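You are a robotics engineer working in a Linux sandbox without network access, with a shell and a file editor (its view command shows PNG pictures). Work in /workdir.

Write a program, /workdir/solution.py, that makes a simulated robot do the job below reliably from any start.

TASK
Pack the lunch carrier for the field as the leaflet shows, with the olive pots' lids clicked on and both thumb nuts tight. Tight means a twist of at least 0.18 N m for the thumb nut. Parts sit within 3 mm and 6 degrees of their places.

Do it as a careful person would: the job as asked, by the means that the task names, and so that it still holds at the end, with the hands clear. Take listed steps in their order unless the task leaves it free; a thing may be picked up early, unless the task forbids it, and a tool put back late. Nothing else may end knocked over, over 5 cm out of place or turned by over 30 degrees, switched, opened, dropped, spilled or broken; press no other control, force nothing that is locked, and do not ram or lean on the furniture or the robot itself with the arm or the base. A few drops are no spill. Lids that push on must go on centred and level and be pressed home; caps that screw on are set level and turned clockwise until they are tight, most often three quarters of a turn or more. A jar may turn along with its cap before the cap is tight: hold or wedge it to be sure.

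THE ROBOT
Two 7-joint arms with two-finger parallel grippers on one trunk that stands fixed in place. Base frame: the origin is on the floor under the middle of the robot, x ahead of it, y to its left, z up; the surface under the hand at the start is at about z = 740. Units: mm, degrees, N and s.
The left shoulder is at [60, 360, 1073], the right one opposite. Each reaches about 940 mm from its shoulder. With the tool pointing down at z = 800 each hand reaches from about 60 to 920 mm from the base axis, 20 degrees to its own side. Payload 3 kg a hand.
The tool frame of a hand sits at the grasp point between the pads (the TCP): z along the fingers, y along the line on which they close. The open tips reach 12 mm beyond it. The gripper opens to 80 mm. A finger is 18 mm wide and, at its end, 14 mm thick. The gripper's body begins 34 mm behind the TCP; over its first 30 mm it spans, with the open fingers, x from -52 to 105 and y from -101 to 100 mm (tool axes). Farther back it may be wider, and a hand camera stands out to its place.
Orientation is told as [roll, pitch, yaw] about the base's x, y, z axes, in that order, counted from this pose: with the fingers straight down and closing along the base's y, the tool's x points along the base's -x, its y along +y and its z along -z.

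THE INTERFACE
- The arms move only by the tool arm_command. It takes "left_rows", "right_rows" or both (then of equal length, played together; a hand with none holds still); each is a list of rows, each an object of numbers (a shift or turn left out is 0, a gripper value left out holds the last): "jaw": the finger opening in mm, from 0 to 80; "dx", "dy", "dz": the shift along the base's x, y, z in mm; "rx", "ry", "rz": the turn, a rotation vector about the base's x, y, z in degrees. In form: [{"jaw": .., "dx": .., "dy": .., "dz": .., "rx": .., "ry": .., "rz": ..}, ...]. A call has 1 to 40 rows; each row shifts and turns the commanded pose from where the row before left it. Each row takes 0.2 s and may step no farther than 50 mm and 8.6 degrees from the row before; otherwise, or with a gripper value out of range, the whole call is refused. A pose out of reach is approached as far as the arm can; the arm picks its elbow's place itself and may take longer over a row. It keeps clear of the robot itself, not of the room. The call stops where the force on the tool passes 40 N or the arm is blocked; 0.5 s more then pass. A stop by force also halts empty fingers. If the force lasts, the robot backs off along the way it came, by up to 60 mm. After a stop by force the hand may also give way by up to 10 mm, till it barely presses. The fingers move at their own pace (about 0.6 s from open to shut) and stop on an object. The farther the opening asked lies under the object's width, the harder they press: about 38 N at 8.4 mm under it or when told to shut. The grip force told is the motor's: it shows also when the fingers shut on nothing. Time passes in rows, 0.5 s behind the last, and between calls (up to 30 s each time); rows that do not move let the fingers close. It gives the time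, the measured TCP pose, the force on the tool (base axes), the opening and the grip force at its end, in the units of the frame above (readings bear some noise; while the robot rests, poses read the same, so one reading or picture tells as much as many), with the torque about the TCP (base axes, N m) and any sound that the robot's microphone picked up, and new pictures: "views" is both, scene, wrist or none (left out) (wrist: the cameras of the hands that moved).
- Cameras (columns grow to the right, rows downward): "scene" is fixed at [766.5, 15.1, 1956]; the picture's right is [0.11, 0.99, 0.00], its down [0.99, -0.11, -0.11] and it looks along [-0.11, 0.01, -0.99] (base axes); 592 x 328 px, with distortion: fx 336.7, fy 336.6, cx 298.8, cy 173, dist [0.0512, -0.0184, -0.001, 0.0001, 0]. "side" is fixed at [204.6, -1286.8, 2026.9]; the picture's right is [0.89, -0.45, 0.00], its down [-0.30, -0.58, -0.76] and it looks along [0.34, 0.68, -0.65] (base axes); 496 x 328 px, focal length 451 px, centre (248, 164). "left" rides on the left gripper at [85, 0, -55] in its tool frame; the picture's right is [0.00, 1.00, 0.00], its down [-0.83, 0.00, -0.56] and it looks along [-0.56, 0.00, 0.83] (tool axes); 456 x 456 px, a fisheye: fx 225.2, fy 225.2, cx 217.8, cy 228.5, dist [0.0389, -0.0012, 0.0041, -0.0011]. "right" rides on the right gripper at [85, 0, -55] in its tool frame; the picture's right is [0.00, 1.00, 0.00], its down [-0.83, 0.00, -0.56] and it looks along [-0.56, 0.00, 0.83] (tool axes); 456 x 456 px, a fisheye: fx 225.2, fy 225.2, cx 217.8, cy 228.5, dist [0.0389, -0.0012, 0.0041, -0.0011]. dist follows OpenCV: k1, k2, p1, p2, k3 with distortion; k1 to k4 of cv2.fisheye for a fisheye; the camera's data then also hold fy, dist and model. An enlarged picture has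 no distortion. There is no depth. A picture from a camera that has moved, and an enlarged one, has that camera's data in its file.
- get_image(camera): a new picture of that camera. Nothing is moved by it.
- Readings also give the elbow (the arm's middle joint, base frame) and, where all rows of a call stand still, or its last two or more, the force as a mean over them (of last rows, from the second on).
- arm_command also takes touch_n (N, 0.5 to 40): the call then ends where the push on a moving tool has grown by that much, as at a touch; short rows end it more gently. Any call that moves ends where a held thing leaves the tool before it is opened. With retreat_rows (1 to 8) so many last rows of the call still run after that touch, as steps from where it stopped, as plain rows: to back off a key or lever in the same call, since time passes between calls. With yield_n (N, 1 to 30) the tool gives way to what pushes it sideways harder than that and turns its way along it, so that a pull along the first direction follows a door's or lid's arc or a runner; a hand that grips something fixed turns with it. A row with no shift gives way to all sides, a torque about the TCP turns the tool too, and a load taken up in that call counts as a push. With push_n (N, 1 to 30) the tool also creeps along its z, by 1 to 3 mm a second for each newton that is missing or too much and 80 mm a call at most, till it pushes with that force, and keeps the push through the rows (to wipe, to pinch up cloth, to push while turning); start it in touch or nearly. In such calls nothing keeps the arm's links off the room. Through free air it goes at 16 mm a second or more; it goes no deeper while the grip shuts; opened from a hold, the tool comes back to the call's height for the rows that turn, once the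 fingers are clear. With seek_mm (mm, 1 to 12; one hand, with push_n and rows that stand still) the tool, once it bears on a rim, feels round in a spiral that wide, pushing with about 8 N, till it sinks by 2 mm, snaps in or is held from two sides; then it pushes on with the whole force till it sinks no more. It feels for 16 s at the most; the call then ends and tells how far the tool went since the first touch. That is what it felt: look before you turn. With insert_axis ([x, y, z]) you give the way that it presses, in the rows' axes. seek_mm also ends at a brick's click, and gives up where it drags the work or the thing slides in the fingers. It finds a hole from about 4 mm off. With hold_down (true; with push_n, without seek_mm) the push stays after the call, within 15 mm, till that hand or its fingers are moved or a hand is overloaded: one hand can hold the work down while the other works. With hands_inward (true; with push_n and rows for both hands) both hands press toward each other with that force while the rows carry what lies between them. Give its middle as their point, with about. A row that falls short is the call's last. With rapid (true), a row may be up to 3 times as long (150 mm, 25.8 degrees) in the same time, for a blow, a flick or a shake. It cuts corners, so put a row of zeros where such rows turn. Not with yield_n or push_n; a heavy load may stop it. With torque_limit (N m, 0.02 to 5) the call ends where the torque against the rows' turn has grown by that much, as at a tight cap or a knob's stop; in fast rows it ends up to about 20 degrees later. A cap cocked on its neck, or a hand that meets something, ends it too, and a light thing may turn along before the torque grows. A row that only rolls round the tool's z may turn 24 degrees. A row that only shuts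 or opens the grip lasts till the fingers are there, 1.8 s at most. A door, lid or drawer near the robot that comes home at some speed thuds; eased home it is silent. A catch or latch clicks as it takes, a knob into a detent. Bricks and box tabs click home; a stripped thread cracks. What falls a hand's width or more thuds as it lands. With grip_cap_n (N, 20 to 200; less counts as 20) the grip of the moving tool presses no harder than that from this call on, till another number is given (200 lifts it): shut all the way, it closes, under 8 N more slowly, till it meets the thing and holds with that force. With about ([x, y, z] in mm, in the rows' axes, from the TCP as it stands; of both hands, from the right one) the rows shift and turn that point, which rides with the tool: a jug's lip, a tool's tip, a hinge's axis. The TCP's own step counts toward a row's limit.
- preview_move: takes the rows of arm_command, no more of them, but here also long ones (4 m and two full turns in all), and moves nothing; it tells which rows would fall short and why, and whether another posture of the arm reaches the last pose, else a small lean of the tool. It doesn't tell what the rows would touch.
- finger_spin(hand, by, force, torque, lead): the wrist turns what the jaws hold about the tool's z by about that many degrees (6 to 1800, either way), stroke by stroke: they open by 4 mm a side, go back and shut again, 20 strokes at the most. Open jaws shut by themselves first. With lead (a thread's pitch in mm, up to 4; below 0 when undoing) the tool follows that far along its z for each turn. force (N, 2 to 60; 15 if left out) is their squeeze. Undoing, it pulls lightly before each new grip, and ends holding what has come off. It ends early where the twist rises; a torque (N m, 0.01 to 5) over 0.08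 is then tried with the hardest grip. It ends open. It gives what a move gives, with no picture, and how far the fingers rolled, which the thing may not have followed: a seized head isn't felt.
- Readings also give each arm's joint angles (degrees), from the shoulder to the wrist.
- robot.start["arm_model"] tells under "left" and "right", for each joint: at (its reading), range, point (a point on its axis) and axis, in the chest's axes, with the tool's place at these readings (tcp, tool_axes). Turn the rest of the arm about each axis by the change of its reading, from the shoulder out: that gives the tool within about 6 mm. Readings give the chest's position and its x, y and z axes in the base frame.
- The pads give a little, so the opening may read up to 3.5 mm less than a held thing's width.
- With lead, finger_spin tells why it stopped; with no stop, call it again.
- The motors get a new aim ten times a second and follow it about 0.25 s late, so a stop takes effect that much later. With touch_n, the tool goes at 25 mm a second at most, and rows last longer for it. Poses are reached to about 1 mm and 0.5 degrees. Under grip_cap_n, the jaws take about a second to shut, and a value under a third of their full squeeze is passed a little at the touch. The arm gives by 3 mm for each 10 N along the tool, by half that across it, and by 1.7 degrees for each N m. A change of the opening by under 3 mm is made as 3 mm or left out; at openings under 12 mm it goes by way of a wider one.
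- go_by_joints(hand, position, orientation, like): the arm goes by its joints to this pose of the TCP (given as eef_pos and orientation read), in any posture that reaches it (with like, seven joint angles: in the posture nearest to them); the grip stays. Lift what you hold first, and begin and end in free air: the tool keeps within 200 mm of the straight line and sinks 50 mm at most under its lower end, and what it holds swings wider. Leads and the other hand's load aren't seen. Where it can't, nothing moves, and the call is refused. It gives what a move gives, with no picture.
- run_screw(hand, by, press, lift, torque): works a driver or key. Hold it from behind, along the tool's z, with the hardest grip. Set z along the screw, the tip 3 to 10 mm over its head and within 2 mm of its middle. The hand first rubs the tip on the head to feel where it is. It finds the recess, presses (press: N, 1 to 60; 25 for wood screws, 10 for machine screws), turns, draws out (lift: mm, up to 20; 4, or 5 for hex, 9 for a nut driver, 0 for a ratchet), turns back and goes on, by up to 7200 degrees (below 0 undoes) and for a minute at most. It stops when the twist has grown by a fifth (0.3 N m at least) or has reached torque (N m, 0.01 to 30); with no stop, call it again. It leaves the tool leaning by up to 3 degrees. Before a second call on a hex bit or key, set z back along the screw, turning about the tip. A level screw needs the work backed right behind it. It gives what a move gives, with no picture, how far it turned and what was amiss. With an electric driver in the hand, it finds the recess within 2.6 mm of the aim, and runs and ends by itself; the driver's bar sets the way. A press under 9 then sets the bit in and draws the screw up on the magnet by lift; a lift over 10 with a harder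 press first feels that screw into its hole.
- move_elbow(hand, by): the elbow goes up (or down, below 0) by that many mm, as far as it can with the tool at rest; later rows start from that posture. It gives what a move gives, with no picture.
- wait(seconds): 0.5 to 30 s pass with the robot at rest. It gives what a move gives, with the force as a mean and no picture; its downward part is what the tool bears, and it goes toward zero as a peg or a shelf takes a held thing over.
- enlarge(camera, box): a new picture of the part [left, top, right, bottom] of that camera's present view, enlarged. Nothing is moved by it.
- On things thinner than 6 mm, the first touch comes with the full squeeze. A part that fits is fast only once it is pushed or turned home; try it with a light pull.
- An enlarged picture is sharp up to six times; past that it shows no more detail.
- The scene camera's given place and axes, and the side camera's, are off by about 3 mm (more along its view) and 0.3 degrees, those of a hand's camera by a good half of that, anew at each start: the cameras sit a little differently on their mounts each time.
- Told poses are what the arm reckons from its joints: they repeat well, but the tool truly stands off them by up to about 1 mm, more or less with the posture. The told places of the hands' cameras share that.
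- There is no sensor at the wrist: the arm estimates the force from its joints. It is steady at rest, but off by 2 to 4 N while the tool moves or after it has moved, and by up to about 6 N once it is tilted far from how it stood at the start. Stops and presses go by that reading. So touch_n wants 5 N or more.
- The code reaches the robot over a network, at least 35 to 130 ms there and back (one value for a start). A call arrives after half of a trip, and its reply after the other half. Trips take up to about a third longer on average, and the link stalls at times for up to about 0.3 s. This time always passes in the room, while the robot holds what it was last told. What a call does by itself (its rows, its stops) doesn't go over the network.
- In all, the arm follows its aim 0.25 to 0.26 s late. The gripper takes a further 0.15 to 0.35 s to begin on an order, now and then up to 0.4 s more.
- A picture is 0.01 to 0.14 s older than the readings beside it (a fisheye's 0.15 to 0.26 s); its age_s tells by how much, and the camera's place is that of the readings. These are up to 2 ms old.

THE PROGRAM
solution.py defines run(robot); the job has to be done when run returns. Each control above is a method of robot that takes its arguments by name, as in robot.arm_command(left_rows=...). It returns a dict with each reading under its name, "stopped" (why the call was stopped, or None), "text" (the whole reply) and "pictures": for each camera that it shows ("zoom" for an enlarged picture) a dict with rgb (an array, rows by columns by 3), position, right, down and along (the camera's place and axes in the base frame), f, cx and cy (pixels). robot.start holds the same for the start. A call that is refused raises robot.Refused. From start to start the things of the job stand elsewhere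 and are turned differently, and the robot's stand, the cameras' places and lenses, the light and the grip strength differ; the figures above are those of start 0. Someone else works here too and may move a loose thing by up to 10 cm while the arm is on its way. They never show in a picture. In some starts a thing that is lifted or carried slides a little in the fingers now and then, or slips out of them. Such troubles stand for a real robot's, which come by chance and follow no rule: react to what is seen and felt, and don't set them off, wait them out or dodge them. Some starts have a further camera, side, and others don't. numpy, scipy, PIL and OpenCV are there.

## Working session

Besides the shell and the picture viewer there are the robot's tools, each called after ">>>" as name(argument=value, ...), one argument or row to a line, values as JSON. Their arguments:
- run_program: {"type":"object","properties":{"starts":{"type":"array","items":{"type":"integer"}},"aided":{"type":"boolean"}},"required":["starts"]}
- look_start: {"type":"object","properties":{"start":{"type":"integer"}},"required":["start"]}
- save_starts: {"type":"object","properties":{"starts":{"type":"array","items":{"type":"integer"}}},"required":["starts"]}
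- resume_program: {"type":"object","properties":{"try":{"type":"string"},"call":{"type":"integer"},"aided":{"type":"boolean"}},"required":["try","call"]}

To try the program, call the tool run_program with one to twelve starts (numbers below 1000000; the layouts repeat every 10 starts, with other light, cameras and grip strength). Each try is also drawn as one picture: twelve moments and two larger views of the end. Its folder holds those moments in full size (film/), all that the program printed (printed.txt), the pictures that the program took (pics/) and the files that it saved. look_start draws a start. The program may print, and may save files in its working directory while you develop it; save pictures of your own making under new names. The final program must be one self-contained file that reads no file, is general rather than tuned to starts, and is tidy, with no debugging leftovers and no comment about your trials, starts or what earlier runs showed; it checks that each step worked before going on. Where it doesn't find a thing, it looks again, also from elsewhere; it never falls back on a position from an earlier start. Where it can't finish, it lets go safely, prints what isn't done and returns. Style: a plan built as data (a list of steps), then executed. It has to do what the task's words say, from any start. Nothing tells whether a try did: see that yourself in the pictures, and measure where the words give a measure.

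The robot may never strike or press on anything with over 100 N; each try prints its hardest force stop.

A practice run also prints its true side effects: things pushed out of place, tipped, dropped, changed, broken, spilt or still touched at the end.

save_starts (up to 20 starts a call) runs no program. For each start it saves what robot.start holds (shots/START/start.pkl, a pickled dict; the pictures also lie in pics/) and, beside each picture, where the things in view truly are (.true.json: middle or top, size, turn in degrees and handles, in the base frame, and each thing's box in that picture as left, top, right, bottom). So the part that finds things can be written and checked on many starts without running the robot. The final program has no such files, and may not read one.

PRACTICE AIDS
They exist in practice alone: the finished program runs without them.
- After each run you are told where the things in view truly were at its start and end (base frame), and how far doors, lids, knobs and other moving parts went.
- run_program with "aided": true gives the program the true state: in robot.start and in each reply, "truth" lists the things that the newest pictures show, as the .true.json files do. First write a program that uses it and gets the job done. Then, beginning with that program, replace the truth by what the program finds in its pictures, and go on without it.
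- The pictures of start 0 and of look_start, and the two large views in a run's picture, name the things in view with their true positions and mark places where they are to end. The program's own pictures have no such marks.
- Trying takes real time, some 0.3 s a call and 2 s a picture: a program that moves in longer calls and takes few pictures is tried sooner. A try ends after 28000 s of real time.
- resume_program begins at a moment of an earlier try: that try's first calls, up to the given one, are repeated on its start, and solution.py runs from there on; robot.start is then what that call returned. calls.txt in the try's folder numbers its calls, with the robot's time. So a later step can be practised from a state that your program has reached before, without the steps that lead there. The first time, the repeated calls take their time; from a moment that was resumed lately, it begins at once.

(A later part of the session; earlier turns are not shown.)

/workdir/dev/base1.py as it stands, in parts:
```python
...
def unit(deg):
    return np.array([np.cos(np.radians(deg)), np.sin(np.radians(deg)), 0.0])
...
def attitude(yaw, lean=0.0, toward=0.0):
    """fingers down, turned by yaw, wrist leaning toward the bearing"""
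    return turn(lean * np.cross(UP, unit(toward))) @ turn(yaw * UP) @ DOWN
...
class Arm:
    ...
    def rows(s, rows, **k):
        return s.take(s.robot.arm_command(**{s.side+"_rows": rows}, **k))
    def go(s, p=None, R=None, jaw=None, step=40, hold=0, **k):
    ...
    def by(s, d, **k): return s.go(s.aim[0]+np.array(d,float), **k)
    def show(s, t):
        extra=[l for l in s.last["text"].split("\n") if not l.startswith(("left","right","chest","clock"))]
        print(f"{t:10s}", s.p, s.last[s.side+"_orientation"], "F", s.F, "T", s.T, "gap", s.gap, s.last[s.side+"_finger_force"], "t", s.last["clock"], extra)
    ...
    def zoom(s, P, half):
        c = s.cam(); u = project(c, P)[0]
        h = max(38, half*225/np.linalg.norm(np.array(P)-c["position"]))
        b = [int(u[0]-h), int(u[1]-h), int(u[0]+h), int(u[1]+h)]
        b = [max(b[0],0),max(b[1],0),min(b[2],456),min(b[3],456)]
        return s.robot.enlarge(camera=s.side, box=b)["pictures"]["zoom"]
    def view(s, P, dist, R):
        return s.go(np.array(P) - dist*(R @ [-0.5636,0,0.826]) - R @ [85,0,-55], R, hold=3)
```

```bash
cd /workdir; ls runs/008_start0/film; python3 -c "
import cv2,glob,numpy as np
fs=sorted(glob.glob('runs/008_start0/film/*.png'))[4:10]
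ims=[cv2.imread(f) for f in fs]; print(ims[0].shape)
h,w=ims[0].shape[:2]
ims=[cv2.resize(a[int(h*.3):int(h*.95),int(w*.4):int(w*.85)],None,fx=1.5,fy=1.5) for a in ims]
cv2.imwrite('tmp/a.png',np.vstack([np.hstack(ims[:3]),np.hstack(ims[3:])]))
"
```

```text
00_0s.png
01_7s.png
02_7s.png
03_13s.png
04_13s.png
05_19s.png
06_19s.png
07_25s.png
08_25s.png
09_30s.png
10_30s.png
11_35s.png
(400, 640, 3)
```

View /workdir/tmp/a.png

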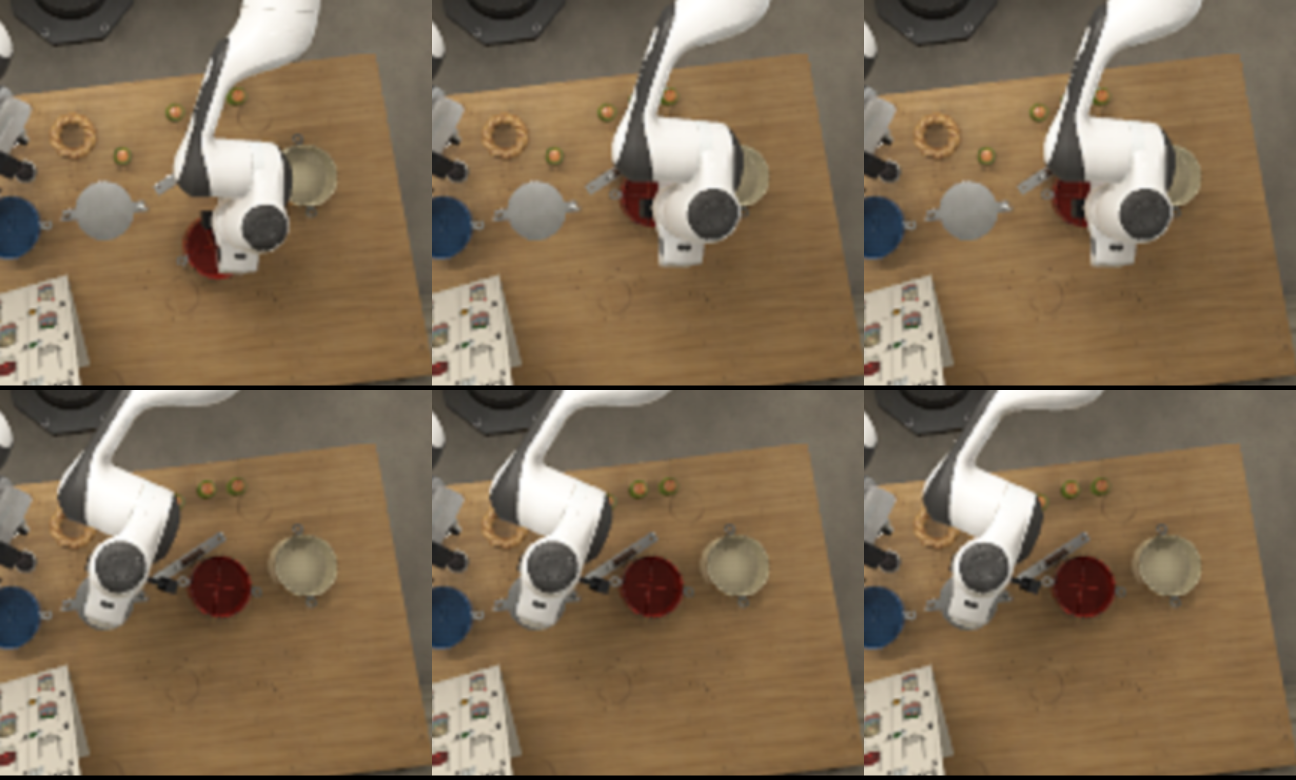

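```bash
cd /workdir; cat dev/base1.py > solution.py; cat >> solution.py <<'EOF'
def run(robot):
    L, R = Arm(robot,"left"), Arm(robot,"right")
    R.view([810,20,900],330,attitude(55,25,235))
    C=np.array([911.5,245,0]); G=C+63.5*unit(172); Rm=attitude(-98)
    L.go(G+[0,0,850],Rm,jaw=20,hold=2); L.show("above")
    L.go(G+[0,0,788],step=15,hold=1); L.show("down")
    L.rows([{"jaw":0}]); L.show("grip")
    L.by([-30,0,210],step=25); L.show("up")
    G=np.array([810.4,20,0])+63.5*unit(157); Rm=attitude(-113)
    L.go(G+[0,0,1000],Rm,step=25); L.show("over")
    L.go(G+[0,0,945],Rm,step=25,hold=3,views="wrist"); L.show("over")
    R.zoom([810,20,920],110)
    for i in range(10):
        L.by([0,0,-3],step=1.5,hold=1); L.show("in")
        if i in (4,9): R.zoom([810,20,920],110); robot.get_image(camera="left")
    L.go(G+[0,0,800],step=10,touch_n=8); L.show("down")
    L.go(G+[0,0,785],step=1,touch_n=6); L.show("down")
    L.by([0,0,0.5]);L.show("")
    L.by([-35,0,0],step=4,hold=2); L.show("drag")
    R.zoom([790,20,820],150)
    L.rows([{"jaw":15}]); L.by([0,0,170]); L.show("out")
    robot.get_image(camera="left")
EOF
```

```text
(no output)
```

>>> run_program(
  starts=[10],
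)

```text
start 10: the program ran to its end; ended at 46 s after 30 calls; force stops 0; side effects: none; picture: runs/010_start10/film.png
truly, at the start (base frame, mm): carrier frame middle [810.0, 20.0, 835.0], turned -90.0 degrees; red lunch tin middle [911.0, 245.0, 767.0], turned -75.0 degrees; stuffed pepper middle [596.0, 341.0, 759.0], turned -81.0 degrees; stuffed pepper middle [594.0, 273.0, 759.0], turned -66.0 degrees; stuffed pepper middle [615.0, 200.0, 759.0], turned -50.0 degrees; stuffed pepper middle [697.0, 73.0, 759.0], turned -11.0 degrees; blue lunch tin middle [819.0, -183.0, 767.0], turned -94.0 degrees; olive pot middle [623.0, -159.0, 754.0], turned -91.0 degrees; olive pot middle [705.0, -142.0, 754.0], turned -98.0 degrees; cream lunch tin middle [784.0, 453.0, 767.0], turned 1.0 degrees; sesame bread ring middle [639.0, -29.0, 752.0], turned -78.0 degrees; carrier lid middle [821.0, -373.0, 751.0], turned -99.0 degrees; carrier handle middle [741.0, 219.0, 761.0], turned -64.0 degrees; olive pot lid middle [605.0, -294.0, 745.0], turned -93.0 degrees; olive pot lid middle [688.0, -289.0, 745.0], turned -112.0 degrees; thumb nut middle [607.0, -391.0, 746.0], turned -78.0 degrees
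truly, at the end (base frame, mm): carrier frame middle [777.0, 20.0, 835.0], turned -89.0 degrees; red lunch tin middle [776.0, 20.0, 772.0], turned -89.0 degrees; stuffed pepper middle [596.0, 341.0, 759.0], turned -81.0 degrees; stuffed pepper middle [594.0, 273.0, 759.0], turned -66.0 degrees; stuffed pepper middle [615.0, 200.0, 759.0], turned -50.0 degrees; stuffed pepper middle [697.0, 73.0, 759.0], turned -11.0 degrees; blue lunch tin middle [819.0, -183.0, 767.0], turned -94.0 degrees; olive pot middle [623.0, -159.0, 754.0], turned -91.0 degrees; olive pot middle [705.0, -142.0, 754.0], turned -98.0 degrees; cream lunch tin middle [784.0, 453.0, 767.0], turned 1.0 degrees; sesame bread ring middle [639.0, -29.0, 752.0], turned -78.0 degrees; carrier lid middle [821.0, -373.0, 751.0], turned -99.0 degrees; carrier handle middle [741.0, 219.0, 761.0], turned -64.0 degrees; olive pot lid middle [605.0, -294.0, 745.0], turned -93.0 degrees; olive pot lid middle [688.0, -289.0, 745.0], turned -112.0 degrees; thumb nut middle [607.0, -391.0, 746.0], turned -78.0 degrees
F [-0.6  1.3  2.1] T [-0.09 -0.08  0.05] gap 4.5 36.0 t 9.6 []
up         [819.1 253.  997.2] [-0.1, -0.2, -97.9] F [ 0.8  1.3 -0.9] T [-0.09  0.11 -0.04] gap 4.5 35.5 t 12.2 []
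over       [753.1  44.6 998.5] [0.0, 0.0, -113.0] F [-0.7  1.6 -1.1] T [-0.03 -0.01 -0.02] gap 4.5 36.0 t 14.8 []
over       [752.7  44.7 943.7] [0.0, 0.1, -113.0] F [ 2.   2.1 -0.7] T [-0.15  0.17  0.07] gap 4.5 35.3 t 16.6 []
in         [752.6  44.6 940.8] [0.0, 0.1, -112.9] F [ 1.3  2.6 -0.1] T [-0.25  0.05  0.06] gap 4.5 36.0 t 18.0 []
in         [752.9  44.5 937.9] [0.0, 0.1, -113.0] F [2.2 2.1 1.9] T [-0.25  0.23  0.  ] gap 4.5 35.8 t 19.2 []
in         [752.6  44.7 934.7] [0.0, 0.1, -112.9] F [0.9 3.  1.9] T [-0.38  0.08  0.01] gap 4.5 35.8 t 20.5 []
in         [752.3  44.6 931.4] [0.0, 0.1, -112.9] F [0.3 3.2 1.2] T [-0.35  0.08 -0.07] gap 4.5 36.1 t 21.7 []
in         [752.9  44.2 928.9] [0.0, 0.1, -112.9] F [-0.7  3.   0.5] T [-0.36 -0.07 -0.03] gap 4.5 35.9 t 23.0 []
in         [752.8  44.5 926.2] [0.1, 0.0, -113.0] F [-0.1  1.8  1.7] T [-0.22 -0.04 -0.08] gap 4.5 35.8 t 24.5 []
in         [752.7  44.4 925.2] [0.6, 0.0, -113.0] F [-2.7  2.6  5.4] T [-0.36 -0.26 -0.08] gap 4.8 36.7 t 25.8 []
off aim [ 0.65205819 -0.51142666  3.5       ]
in         [752.6  44.3 924.5] [0.8, 0.1, -113.0] F [-5.7  2.6  9.1] T [-0.33 -0.48 -0.07] gap 4.8 36.4 t 27.0 []
off aim [ 0.4  0.3 -4.5]
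in         [753.   44.6 917. ] [0.0, 0.1, -113.0] F [-1.2  1.6 -0.4] T [-0.14 -0.09 -0.06] gap 4.5 35.7 t 28.4 []
in         [752.6  45.1 913.9] [0.0, 0.1, -112.9] F [-0.1  1.1  0.8] T [-0.03  0.03  0.01] gap 4.5 35.8 t 29.6 []
down       [751.6  44.9 799.6] [0.0, 0.1, -112.9] F [0.4 2.7 0.5] T [-0.23  0.18  0.06] gap 4.5 35.5 t 35.1 []
STOP stopped in row 13 (left hand): the force on the tool changed by as much as was asked; the commanded pose now lies on the row's line, as far along as the tool got
down       [752.6  44.6 792.4] [0.4, -0.2, -112.9] F [1.5 1.1 0.9] T [-0.14  0.15  0.  ] gap 4.5 36.1 t 38.5 ["stopped in row 13 (left hand): the force on the tool changed by as much as was asked; the commanded pose now lies on the row's line, as far along as the tool got"]
           [751.4  45.3 792.9] [0.2, -0.2, -113.0] F [ 1.8  0.  -1.7] T [-0.04  0.25 -0.08] gap 4.5 36.8 t 39.3 []
drag       [717.2  44.8 792.8] [0.2, -0.2, -112.8] F [1.3 0.1 1.7] T [ 0.05 -0.01  0.05] gap 4.5 36.1 t 42.2 []
out        [716.4  44.6 963.9] [0.0, -0.1, -112.9] F [0.  2.5 0.7] T [-0.28 -0.1  -0.03] gap 14.7 0.1 t 45.3 []
```

```bash
cd /workdir; ls; ls dev runs; cat dev/base1.py; echo ------; cat solution.py | tail -60
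```

```text
dev
pics
runs
shots
solution.py
start0
tmp
dev:
base0.py
base1.py
cal0.py
geo.py
geo2.py
mont.py
util.py

runs:
002_start0
003_start0
004_start0
005_start0
006_start0
007_start0
008_start0
009_start0
009_start10
009_start20
010_start10
import numpy as np, cv2, json
from scipy.spatial.transform import Rotation as Rot
DOWN = np.diag([-1.0, 1.0, -1.0])
UP = np.array([0, 0, 1.0])
def unit(deg):
    return np.array([np.cos(np.radians(deg)), np.sin(np.radians(deg)), 0.0])
def turn(v):
    return Rot.from_rotvec(v, degrees=True).as_matrix()
def attitude(yaw, lean=0.0, toward=0.0):
    """fingers down, turned by yaw, wrist leaning toward the bearing"""
    return turn(lean * np.cross(UP, unit(toward))) @ turn(yaw * UP) @ DOWN
def project(cam, P):
    P = np.atleast_2d(np.asarray(P, float)) - cam["position"]
    x, y, z = P @ cam["right"], P @ cam["down"], P @ cam["along"]
    r = np.hypot(x, y) + 1e-9
    t = np.arctan2(r, z); k = cam["dist"]
    s = t * (1 + k[0]*t**2 + k[1]*t**4 + k[2]*t**6 + k[3]*t**8) / r
    return np.stack([cam["f"]*x*s+cam["cx"], cam["f"]*y*s+cam["cy"]], -1)
class Arm:
    def __init__(s, robot, side):
        s.robot, s.side, s.sign = robot, side, 1 if side == "left" else -1
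        s.shoulder = np.array([60, 360*s.sign, 1073.0])
        s.take(robot.start); s.aim = (s.p, s.R)
    def take(s, r):
        s.last = r
        s.p = np.array(r[s.side+"_eef_pos"], float)
        s.R = Rot.from_euler("xyz", r[s.side+"_orientation"], degrees=True).as_matrix() @ DOWN
        s.gap = r[s.side+"_finger_gap"]; s.F = np.array(r[s.side+"_wrist_force"]); s.T=np.array(r[s.side+"_ft_torque"])
        return r
    def slack(s, p, R):
        v = p - 207*R[:, 2] - s.shoulder
        a = v @ R[:, 2]
        return 719.4 - np.hypot(a, np.sqrt(v@v - a*a) - 88)
    def split(s, R):
        ax = np.cross(-UP, R[:, 2]); n = np.linalg.norm(ax)
        tilt = ax / max(n, 1e-9) * np.degrees(np.arctan2(n, -R[2, 2]))
        M = turn(-tilt) @ R @ DOWN
        yaw = np.degrees(np.arctan2(M[1, 0], M[0, 0]))
        mid = -60*s.sign
        return (yaw - mid + 180) % 360 - 180 + mid, tilt
    def rows(s, rows, **k):
        return s.take(s.robot.arm_command(**{s.side+"_rows": rows}, **k))
    def go(s, p=None, R=None, jaw=None, step=40, hold=0, **k):
        p0, R0 = s.aim
        p = p0 if p is None else np.array(p, float); R = R0 if R is None else R
        if s.slack(p, R) < 3: print("!! slack", s.slack(p, R))
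        (y0, t0), (y1, t1) = s.split(R0), s.split(R)
        n = max(1, int(np.ceil(max(np.linalg.norm(p-p0)/step, np.hypot(y1-y0, np.linalg.norm(t1-t0))/8))))
        rows, prev = [], R0
        for i in range(1, n+1):
            Ri = turn(t0+(t1-t0)*i/n) @ turn((y0+(y1-y0)*i/n)*UP) @ DOWN
            w = Rot.from_matrix(Ri @ prev.T).as_rotvec(degrees=True); prev = Ri
            row = dict(zip(("dx","dy","dz","rx","ry","rz"), map(float, np.r_[(p-p0)/n, w])))
            if jaw is not None: row["jaw"] = jaw
            rows.append(row)
        rows += [{"dx":0.0}]*hold
        s.aim = (p, R)
        while rows:
            r = s.rows(rows[:40], **k); rows=rows[40:]
            if r["stopped"]: print("STOP", r["stopped"]); s.aim=(s.p, s.R); break
        if np.linalg.norm(s.p-s.aim[0])>2.5: print("off aim", s.p-s.aim[0]); s.aim=(s.p,s.R)
        return r
    def by(s, d, **k): return s.go(s.aim[0]+np.array(d,float), **k)
    def show(s, t):
        extra=[l for l in s.last["text"].split("\n") if not l.startswith(("left","right","chest","clock"))]
        print(f"{t:10s}", s.p, s.last[s.side+"_orientation"], "F", s.F, "T", s.T, "gap", s.gap, s.last[s.side+"_finger_force"], "t", s.last["clock"], extra)
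    def cam(s):
        return dict(f=225.2, cx=217.8, cy=228.5, dist=[0.0389,-0.0012,0.0041,-0.0011], position=s.p + s.R @ [85,0,-55], right=s.R @ [0,1,0], down=s.R @ [-0.826,0,-0.5636], along=s.R @ [-0.5636,0,0.826])
    def zoom(s, P, half):
        c = s.cam(); u = project(c, P)[0]
        h = max(38, half*225/np.linalg.norm(np.array(P)-c["position"]))
        b = [int(u[0]-h), int(u[1]-h), int(u[0]+h), int(u[1]+h)]
        b = [max(b[0],0),max(b[1],0),min(b[2],456),min(b[3],456)]
        return s.robot.enlarge(camera=s.side, box=b)["pictures"]["zoom"]
    def view(s, P, dist, R):
        return s.go(np.array(P) - dist*(R @ [-0.5636,0,0.826]) - R @ [85,0,-55], R, hold=3)
------
        mid = -60*s.sign
        return (yaw - mid + 180) % 360 - 180 + mid, tilt
    def rows(s, rows, **k):
        return s.take(s.robot.arm_command(**{s.side+"_rows": rows}, **k))
    def go(s, p=None, R=None, jaw=None, step=40, hold=0, **k):
        p0, R0 = s.aim
        p = p0 if p is None else np.array(p, float); R = R0 if R is None else R
        if s.slack(p, R) < 3: print("!! slack", s.slack(p, R))
        (y0, t0), (y1, t1) = s.split(R0), s.split(R)
        n = max(1, int(np.ceil(max(np.linalg.norm(p-p0)/step, np.hypot(y1-y0, np.linalg.norm(t1-t0))/8))))
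        rows, prev = [], R0
        for i in range(1, n+1):
            Ri = turn(t0+(t1-t0)*i/n) @ turn((y0+(y1-y0)*i/n)*UP) @ DOWN
            w = Rot.from_matrix(Ri @ prev.T).as_rotvec(degrees=True); prev = Ri
            row = dict(zip(("dx","dy","dz","rx","ry","rz"), map(float, np.r_[(p-p0)/n, w])))
            if jaw is not None: row["jaw"] = jaw
            rows.append(row)
        rows += [{"dx":0.0}]*hold
        s.aim = (p, R)
        while rows:
            r = s.rows(rows[:40], **k); rows=rows[40:]
            if r["stopped"]: print("STOP", r["stopped"]); s.aim=(s.p, s.R); break
        if np.linalg.norm(s.p-s.aim[0])>2.5: print("off aim", s.p-s.aim[0]); s.aim=(s.p,s.R)
        return r
    def by(s, d, **k): return s.go(s.aim[0]+np.array(d,float), **k)
    def show(s, t):
        extra=[l for l in s.last["text"].split("\n") if not l.startswith(("left","right","chest","clock"))]
        print(f"{t:10s}", s.p, s.last[s.side+"_orientation"], "F", s.F, "T", s.T, "gap", s.gap, s.last[s.side+"_finger_force"], "t", s.last["clock"], extra)
    def cam(s):
        return dict(f=225.2, cx=217.8, cy=228.5, dist=[0.0389,-0.0012,0.0041,-0.0011], position=s.p + s.R @ [85,0,-55], right=s.R @ [0,1,0], down=s.R @ [-0.826,0,-0.5636], along=s.R @ [-0.5636,0,0.826])
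    def zoom(s, P, half):
        c = s.cam(); u = project(c, P)[0]
        h = max(38, half*225/np.linalg.norm(np.array(P)-c["position"]))
        b = [int(u[0]-h), int(u[1]-h), int(u[0]+h), int(u[1]+h)]
        b = [max(b[0],0),max(b[1],0),min(b[2],456),min(b[3],456)]
        return s.robot.enlarge(camera=s.side, box=b)["pictures"]["zoom"]
    def view(s, P, dist, R):
        return s.go(np.array(P) - dist*(R @ [-0.5636,0,0.826]) - R @ [85,0,-55], R, hold=3)
def run(robot):
    L, R = Arm(robot,"left"), Arm(robot,"right")
    R.view([810,20,900],330,attitude(55,25,235))
    C=np.array([911.5,245,0]); G=C+63.5*unit(172); Rm=attitude(-98)
    L.go(G+[0,0,850],Rm,jaw=20,hold=2); L.show("above")
    L.go(G+[0,0,788],step=15,hold=1); L.show("down")
    L.rows([{"jaw":0}]); L.show("grip")
    L.by([-30,0,210],step=25); L.show("up")
    G=np.array([810.4,20,0])+63.5*unit(157); Rm=attitude(-113)
    L.go(G+[0,0,1000],Rm,step=25); L.show("over")
    L.go(G+[0,0,945],Rm,step=25,hold=3,views="wrist"); L.show("over")
    R.zoom([810,20,920],110)
    for i in range(10):
        L.by([0,0,-3],step=1.5,hold=1); L.show("in")
        if i in (4,9): R.zoom([810,20,920],110); robot.get_image(camera="left")
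    L.go(G+[0,0,800],step=10,touch_n=8); L.show("down")
    L.go(G+[0,0,785],step=1,touch_n=6); L.show("down")
    L.by([0,0,0.5]);L.show("")
    L.by([-35,0,0],step=4,hold=2); L.show("drag")
    R.zoom([790,20,820],150)
    L.rows([{"jaw":15}]); L.by([0,0,170]); L.show("out")
    robot.get_image(camera="left")
```

```bash
cd /workdir; cat dev/util.py; echo -----; cat dev/cal0.py; echo ----; cat dev/mont.py; echo ---; cat dev/base0.py; ls runs/010*/ runs/010*/pics
```

```text
import sys; sys.path.insert(0,'/workdir/dev')
from base0 import *
import pickle, glob
def load(path):
    c=json.load(open(path[:-4]+'.json'))
    for k in ('position','right','down','along'): c[k]=np.array(c[k])
    c['rgb']=cv2.imread(path)[...,::-1].copy()
    return c
def plane(cam, O, U, V, half, res):
    n=int(half/res); g=np.arange(-n,n+1)*res
    a,b=np.meshgrid(g,g)
    P=np.array(O)+a[...,None]*np.array(U)+b[...,None]*np.array(V)
    uv=project(cam,P.reshape(-1,3)).reshape(2*n+1,2*n+1,2).astype(np.float32)
    return cv2.remap(cam['rgb'],uv[...,0],uv[...,1],cv2.INTER_CUBIC)
def grid(im,res,step=10):
    im=im.copy(); n=im.shape[0]//2
    ov=im.copy()
    for k in range(-int(n*res/step),int(n*res/step)+1):
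        p=int(round(n+k*step/res)); col=(255,0,255) if k==0 else (0,255,255)
        cv2.line(ov,(p,0),(p,im.shape[0]),col,1); cv2.line(ov,(0,p),(im.shape[1],p),col,1)
    im=cv2.addWeighted(im,0.7,ov,0.3,0)
    for k in range(-int(n*res/step),int(n*res/step)+1,2):
        p=int(round(n+k*step/res))
        cv2.putText(im,str(k*step),(p-8,10),0,0.35,(255,255,0),1); cv2.putText(im,str(k*step),(0,p+4),0,0.35,(255,255,0),1)
    return im
def save(path,im): cv2.imwrite(path,np.ascontiguousarray(im[...,::-1]))
def tile(ims,cols):
    h=max(a.shape[0] for a in ims); w=max(a.shape[1] for a in ims)
    rows=(len(ims)+cols-1)//cols
    M=np.zeros((rows*h,cols*w,3),np.uint8)
    for i,a in enumerate(ims): M[i//cols*h:i//cols*h+a.shape[0], i%cols*w:i%cols*w+a.shape[1]]=a
    return M
-----
from util import *
from scipy.optimize import least_squares
from scipy.ndimage import map_coordinates, gaussian_filter, gaussian_filter1d
def corrected(c,x):
    A=np.array([c['right'],c['down'],c['along']])
    U,_,Vt=np.linalg.svd(A); A=U@Vt
    B=Rot.from_rotvec(x[3:6]).as_matrix().T@A
    d=dict(c); d['position']=c['position']+x[:3]@A; d['right'],d['down'],d['along']=B
    return d
def rays(c,uv):
    d=np.c_[(uv[:,0]-c['cx'])/c['f'],(uv[:,1]-c['cy'])/c['f'],np.ones(len(uv))]
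    return d@np.array([c['right'],c['down'],c['along']])
def onplane(c,uv,z):
    d=rays(c,uv); return c['position']+d*((z-c['position'][2])/d[:,2])[:,None]
def ring_edges(c,C,r,reach,feat,sign=1,n=180,angles=None):
    a=np.linspace(0,2*np.pi,n,endpoint=False) if angles is None else angles
    N=np.c_[np.cos(a),np.sin(a),0*a]; t=np.linspace(-reach,reach,81)
    P=np.array(C)+N[:,None]*(r+t)[None,:,None]
    uv=project(c,P.reshape(-1,3)).reshape(len(a),81,2)
    v=map_coordinates(feat,[uv[...,1],uv[...,0]],order=1,cval=np.nan)
    g=gaussian_filter1d(v,2,axis=1,order=1)*sign if sign else abs(gaussian_filter1d(v,2,axis=1,order=1))
    ok=~np.isnan(g).any(1); g=np.nan_to_num(g)
    i=g.argmax(1).clip(1,79); k=np.arange(len(a))
    sub=(g[k,i-1]-g[k,i+1])/(2*(g[k,i-1]-2*g[k,i]+g[k,i+1])-1e-12)
    tt=t[i]+sub.clip(-1,1)*(t[1]-t[0])
    return project(c,np.array(C)+N*(r+tt)[:,None])[ok], g[k,i][ok], a[ok]
def chroma(rgb):
    f=gaussian_filter(rgb.astype(float),(0.7,0.7,0))+5
    return (f[...,0]-f[...,2])
if __name__=="__main__":
    run=sys.argv[1]
    fs=sorted(glob.glob(run+'/pics/*zoom.png')); log=json.load(open(run+'/log.json'))
    for side in ('left','right'):
        V=[(load(f),l) for f,l in zip(fs,log) if l['side']==side]
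        E=[]
        for c,l in V:
            uv,g,a=ring_edges(c,[810,20,743],64,6,chroma(c['rgb']))
            keep=(abs(np.cos(a))>0.3)&(g>0.4*np.median(g))
            E.append(uv[keep])
        def res(x,split=False):
            r=[np.linalg.norm(onplane(corrected(c,x),uv,x[8])[:,:2]-x[6:8],axis=1)-x[9] for (c,l),uv in zip(V,E)]
            return r if split else np.concatenate(r)
        s=least_squares(res,[0,0,0,0,0,0,810,20,743,64],loss='cauchy',f_scale=0.3,x_scale=[1,1,1,.003,.003,.003,1,1,1,1])
        x=s.x; print(side,x[:3].round(2),np.degrees(x[3:6]).round(3),x[6:].round(2),np.median(abs(s.fun)))
        for (c,l),uv in zip(V,E):
            P=onplane(corrected(c,x),uv,x[8])[:,:2]
            q=least_squares(lambda q:np.linalg.norm(P-q[:2],axis=1)-q[2],x[[6,7,9]],loss='cauchy',f_scale=0.2)
            print('  ',l['p'],l['o'],(q.x-x[[6,7,9]]).round(2),len(uv),np.median(abs(q.fun)).round(2))
----
import sys, cv2, numpy as np, glob
def mont(files, out, cols=3, scale=1.0, rot=False):
    ims=[]
    for f in files:
        a=cv2.imread(f)
        if rot: a=cv2.rotate(a,cv2.ROTATE_180)
        if scale!=1: a=cv2.resize(a,None,fx=scale,fy=scale,interpolation=cv2.INTER_CUBIC if scale>1 else cv2.INTER_AREA)
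        cv2.putText(a,f.split('/')[-1][:-4],(3,14),0,0.45,(0,255,255),1)
        ims.append(a)
    h=max(a.shape[0] for a in ims); w=max(a.shape[1] for a in ims)
    n=len(ims); rows=(n+cols-1)//cols
    M=np.zeros((rows*h,cols*w,3),np.uint8)
    for i,a in enumerate(ims): M[i//cols*h:i//cols*h+a.shape[0], i%cols*w:i%cols*w+a.shape[1]]=a
    cv2.imwrite(out,M)
if __name__=="__main__":
    out,cols,scale,rot=sys.argv[1],int(sys.argv[2]),float(sys.argv[3]),int(sys.argv[4])
    mont(sys.argv[5:],out,cols,scale,rot)
---
import numpy as np, cv2, json
from scipy.spatial.transform import Rotation as Rot
R0 = np.diag([-1.0, 1.0, -1.0])
def ori(roll=0, pitch=0, yaw=0):
    return Rot.from_euler("xyz", [roll, pitch, yaw], degrees=True).as_matrix() @ R0
def project(cam, P):
    P = np.atleast_2d(np.asarray(P, float)) - cam["position"]
    x, y, z = P @ cam["right"], P @ cam["down"], P @ cam["along"]
    if cam.get("model") == "fisheye":
        r = np.hypot(x, y) + 1e-9
        t = np.arctan2(r, z); k = cam["dist"]
        s = t * (1 + k[0]*t**2 + k[1]*t**4 + k[2]*t**6 + k[3]*t**8) / r
        u, v = x*s, y*s
    else:
        u, v = x/z, y/z
        if cam.get("model") == "radial":
            k1,k2,p1,p2,k3 = cam["dist"]; r2=u*u+v*v; g=1+k1*r2+k2*r2**2+k3*r2**3
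            u, v = u*g+2*p1*u*v+p2*(r2+2*u*u), v*g+p1*(r2+2*v*v)+2*p2*u*v
    return np.stack([cam["f"]*u+cam["cx"], cam.get("fy",cam["f"])*v+cam["cy"]], -1)
class Hand:
    def __init__(s, robot, side):
        s.robot, s.side = robot, side
        s.take(robot.start)
        s.lens = robot.start["pictures"].get(side) if "pictures" in robot.start else None
    def take(s, r):
        s.last = r
        s.p = np.array(r[s.side+"_eef_pos"], float); s.R = ori(*r[s.side+"_orientation"])
        s.gap = r[s.side+"_finger_gap"]; s.F = np.array(r[s.side+"_wrist_force"]); s.T=np.array(r[s.side+"_ft_torque"])
        return r
    def rows(s, rows, **k):
        return s.take(s.robot.arm_command(**{s.side+"_rows": rows}, **k))
    def go(s, p=None, R=None, jaw=None, step=40, turn=8, hold=0, **k):
        p = s.p if p is None else np.array(p, float); R = s.R if R is None else R
        d = p - s.p; w = Rot.from_matrix(R @ s.R.T).as_rotvec(degrees=True)
        n = max(1, int(np.ceil(max(np.linalg.norm(d)/step, np.linalg.norm(w)/turn))))
        row = dict(zip(("dx","dy","dz","rx","ry","rz"), map(float, np.r_[d, w]/n)))
        if jaw is not None: row["jaw"] = jaw
        rows=[row]*n+[{"dx":0.0}]*hold
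        while rows:
            r = s.rows(rows[:40], **k); rows=rows[40:]
            if r["stopped"]: print("STOP", r["stopped"]); break
        return r
    def cam(s):
        c = dict(f=225.2, fy=225.2, cx=217.8, cy=228.5, dist=[0.0389,-0.0012,0.0041,-0.0011], model="fisheye")
        if s.lens: c.update({k: s.lens[k] for k in c})
        c.update(position=s.p + s.R @ [85,0,-55], right=s.R @ [0,1,0], down=s.R @ [-0.826,0,-0.5636], along=s.R @ [-0.5636,0,0.826])
        return c
    def zoom(s, P, half):
        c = s.cam(); u = project(c, P)[0]
        h = max(38, half*225/np.linalg.norm(np.array(P)-c["position"]))
        b = [int(u[0]-h), int(u[1]-h), int(u[0]+h), int(u[1]+h)]
        b = [max(b[0],0),max(b[1],0),min(b[2],456),min(b[3],456)]
        return s.robot.enlarge(camera=s.side, box=b)["pictures"]["zoom"]
    def view(s, P, dist, pitch=0, yaw=0):
        R = ori(0, pitch, yaw)
        along = R @ [-0.5636,0,0.826]
        p = np.array(P) - dist*along - R @ [85,0,-55]
        return s.go(p, R)
runs/010_start10/:
calls.txt
film
film.png
pics
printed.txt
solution.py

runs/010_start10/pics:
000_left.json
000_left.png
000_right.json
000_right.png
000_scene.json
000_scene.png
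000_side.json
000_side.png
009_left.json
009_left.png
010_zoom.json
010_zoom.png
017_zoom.json
017_zoom.png
019_left.json
019_left.png
026_zoom.json
026_zoom.png
027_left.json
027_left.png
034_zoom.json
034_zoom.png
037_left.json
037_left.png
```

View /workdir/start0/pics/000_scene.png

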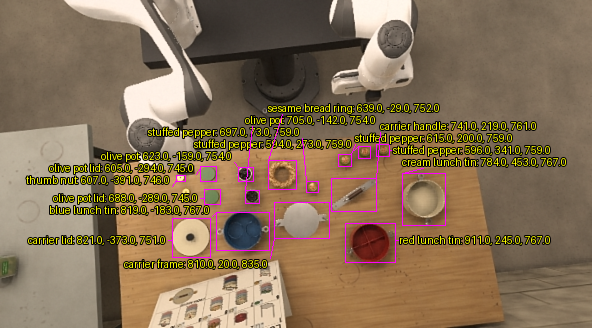

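```bash
cd /workdir; python3 dev/mont.py tmp/a.png 4 1 0 runs/010_start10/pics/0{09_left,10_zoom,17_zoom,19_left,26_zoom,27_left,34_zoom,37_left}.png; cat runs/010_start10/printed.txt; cat shots/0/pics/000_scene.true.json | head -c 3000
```

```text
above      [849.5 253.6 849.3] [0.1, -0.2, -98.0] F [1.  1.9 0.7] T [-0.24  0.2  -0.04] gap 19.8 0.0 t 6.5 []
down       [849.4 253.8 787.3] [0.1, -0.2, -97.9] F [0.2 1.4 2.5] T [-0.02  0.05  0.04] gap 19.8 0.1 t 8.3 []
grip       [849.3 253.5 787.6] [0.3, -0.2, -98.0] F [-0.6  1.3  2.1] T [-0.09 -0.08  0.05] gap 4.5 36.0 t 9.6 []
up         [819.1 253.  997.2] [-0.1, -0.2, -97.9] F [ 0.8  1.3 -0.9] T [-0.09  0.11 -0.04] gap 4.5 35.5 t 12.2 []
over       [753.1  44.6 998.5] [0.0, 0.0, -113.0] F [-0.7  1.6 -1.1] T [-0.03 -0.01 -0.02] gap 4.5 36.0 t 14.8 []
over       [752.7  44.7 943.7] [0.0, 0.1, -113.0] F [ 2.   2.1 -0.7] T [-0.15  0.17  0.07] gap 4.5 35.3 t 16.6 []
in         [752.6  44.6 940.8] [0.0, 0.1, -112.9] F [ 1.3  2.6 -0.1] T [-0.25  0.05  0.06] gap 4.5 36.0 t 18.0 []
in         [752.9  44.5 937.9] [0.0, 0.1, -113.0] F [2.2 2.1 1.9] T [-0.25  0.23  0.  ] gap 4.5 35.8 t 19.2 []
in         [752.6  44.7 934.7] [0.0, 0.1, -112.9] F [0.9 3.  1.9] T [-0.38  0.08  0.01] gap 4.5 35.8 t 20.5 []
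in         [752.3  44.6 931.4] [0.0, 0.1, -112.9] F [0.3 3.2 1.2] T [-0.35  0.08 -0.07] gap 4.5 36.1 t 21.7 []
in         [752.9  44.2 928.9] [0.0, 0.1, -112.9] F [-0.7  3.   0.5] T [-0.36 -0.07 -0.03] gap 4.5 35.9 t 23.0 []
in         [752.8  44.5 926.2] [0.1, 0.0, -113.0] F [-0.1  1.8  1.7] T [-0.22 -0.04 -0.08] gap 4.5 35.8 t 24.5 []
in         [752.7  44.4 925.2] [0.6, 0.0, -113.0] F [-2.7  2.6  5.4] T [-0.36 -0.26 -0.08] gap 4.8 36.7 t 25.8 []
off aim [ 0.65205819 -0.51142666  3.5       ]
in         [752.6  44.3 924.5] [0.8, 0.1, -113.0] F [-5.7  2.6  9.1] T [-0.33 -0.48 -0.07] gap 4.8 36.4 t 27.0 []
off aim [ 0.4  0.3 -4.5]
in         [753.   44.6 917. ] [0.0, 0.1, -113.0] F [-1.2  1.6 -0.4] T [-0.14 -0.09 -0.06] gap 4.5 35.7 t 28.4 []
in         [752.6  45.1 913.9] [0.0, 0.1, -112.9] F [-0.1  1.1  0.8] T [-0.03  0.03  0.01] gap 4.5 35.8 t 29.6 []
down       [751.6  44.9 799.6] [0.0, 0.1, -112.9] F [0.4 2.7 0.5] T [-0.23  0.18  0.06] gap 4.5 35.5 t 35.1 []
STOP stopped in row 13 (left hand): the force on the tool changed by as much as was asked; the commanded pose now lies on the row's line, as far along as the tool got
down       [752.6  44.6 792.4] [0.4, -0.2, -112.9] F [1.5 1.1 0.9] T [-0.14  0.15  0.  ] gap 4.5 36.1 t 38.5 ["stopped in row 13 (left hand): the force on the tool changed by as much as was asked; the commanded pose now lies on the row's line, as far along as the tool got"]
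           [751.4  45.3 792.9] [0.2, -0.2, -113.0] F [ 1.8  0.  -1.7] T [-0.04  0.25 -0.08] gap 4.5 36.8 t 39.3 []
drag       [717.2  44.8 792.8] [0.2, -0.2, -112.8] F [1.3 0.1 1.7] T [ 0.05 -0.01  0.05] gap 4.5 36.1 t 42.2 []
out        [716.4  44.6 963.9] [0.0, -0.1, -112.9] F [0.  2.5 0.7] T [-0.28 -0.1  -0.03] gap 14.7 0.1 t 45.3 []
{"time_s": 0.0, "things": [{"name": "carrier frame", "centre": [810.0, 20.0, 835.0], "size": [182.0, 128.0, 190.0], "yaw": -90.0, "tilt": 0, "foot_top_z": [740.0, 930.0], "box": [274, 202, 329, 238]}, {"name": "red lunch tin", "centre": [911.0, 245.0, 767.0], "size": [181.0, 133.0, 54.0], "yaw": -75.0, "tilt": 0, "foot_top_z": [740.0, 794.0], "box": [345, 223, 395, 262]}, {"name": "stuffed pepper", "centre": [596.0, 341.0, 759.0], "size": [41.0, 41.0, 38.0], "yaw": -81.0, "tilt": 0, "foot_top_z": [740.0, 778.0], "box": [376, 144, 389, 156]}, {"name": "stuffed pepper", "centre": [594.0, 273.0, 759.0], "size": [41.0, 41.0, 38.0], "yaw": -66.0, "tilt": 0, "foot_top_z": [740.0, 778.0], "box": [358, 146, 370, 158]}, {"name": "stuffed pepper", "centre": [615.0, 200.0, 759.0], "size": [41.0, 41.0, 38.0], "yaw": -50.0, "tilt": 0, "foot_top_z": [740.0, 778.0], "box": [338, 154, 351, 166]}, {"name": "stuffed pepper", "centre": [697.0, 73.0, 759.0], "size": [41.0, 41.0, 38.0], "yaw": -11.0, "tilt": 0, "foot_top_z": [740.0, 778.0], "box": [306, 181, 318, 192]}, {"name": "blue lunch tin", "centre": [819.0, -183.0, 767.0], "size": [181.0, 133.0, 54.0], "yaw": -94.0, "tilt": 0, "foot_top_z": [740.0, 794.0], "box": [216, 212, 269, 250]}, {"name": "olive pot", "centre": [623.0, -159.0, 754.0], "size": [48.0, 48.0, 28.0], "yaw": -91.0, "tilt": 0, "foot_top_z": [740.0, 768.0], "box": [238, 167, 253, 181]}, {"name": "olive pot", "centre": [705.0, -142.0, 754.0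], "size": [48.0, 48.0, 28.0], "yaw": -98.0, "tilt": 0, "foot_top_z": [740.0, 768.0], "box": [245, 190, 259, 203]}, {"name": "cream lunch tin", "centre": [784.0, 453.0, 767.0], "size": [181.0, 133.0, 54.0], "yaw": 1.0, "tilt": 0, "foot_top_z": [740.0, 794.0], "box": [402, 173, 445, 225]}, {"name": "sesame bread ring", "centre": [639.0, -29.0, 752.0], "size": [106.0, 106.0, 24.0], "yaw": -78.0, "tilt": 0, "foot_top_z": [740.0, 764.0], "box": [268, 160, 296, 189]}, {"name": "carrier lid", "centre": [821.0, -373.0, 751.0], "size": [132.0, 132.0, 22.0], "yaw": -99.0, "tilt": 0, "foot_top_z": [740.0, 762.0], "box": [172, 218, 210, 257]}, {"name": "carrier handle", "centre": [741.0, 219.0, 761.0], "size": [182.0, 24.0, 42.0], "yaw": -64.0, "tilt": 0, "foot_top_z": [740.0, 781.0], "box": [331, 178, 376, 211]}, {"name": "olive pot lid", "centre": [605.0, -294.0, 745.0], "size": [56.0, 56.0, 10.0], "yaw": -93.0, "tilt": 0, "foot_top_z": [740.0, 750.0], "box": [200, 166, 216, 181]}, {"name": "olive pot lid", "centre": [688.0, -289.0, 745.0], "size": [56.0, 56.0, 10.0], "yaw": -112.0, "tilt": 0, "foot_top_z": [740.0, 750.0], "box": [204, 189, 220, 204]}, {"name": "thumb nut", "centre": [607.0, -391.0, 746.0], "size": [27.0, 27.0, 13.0], "yaw": -78.0, "tilt": 0, "foot_top_z": [740.0, 753.0], "box": [176, 175, 185, 181]}]}
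```

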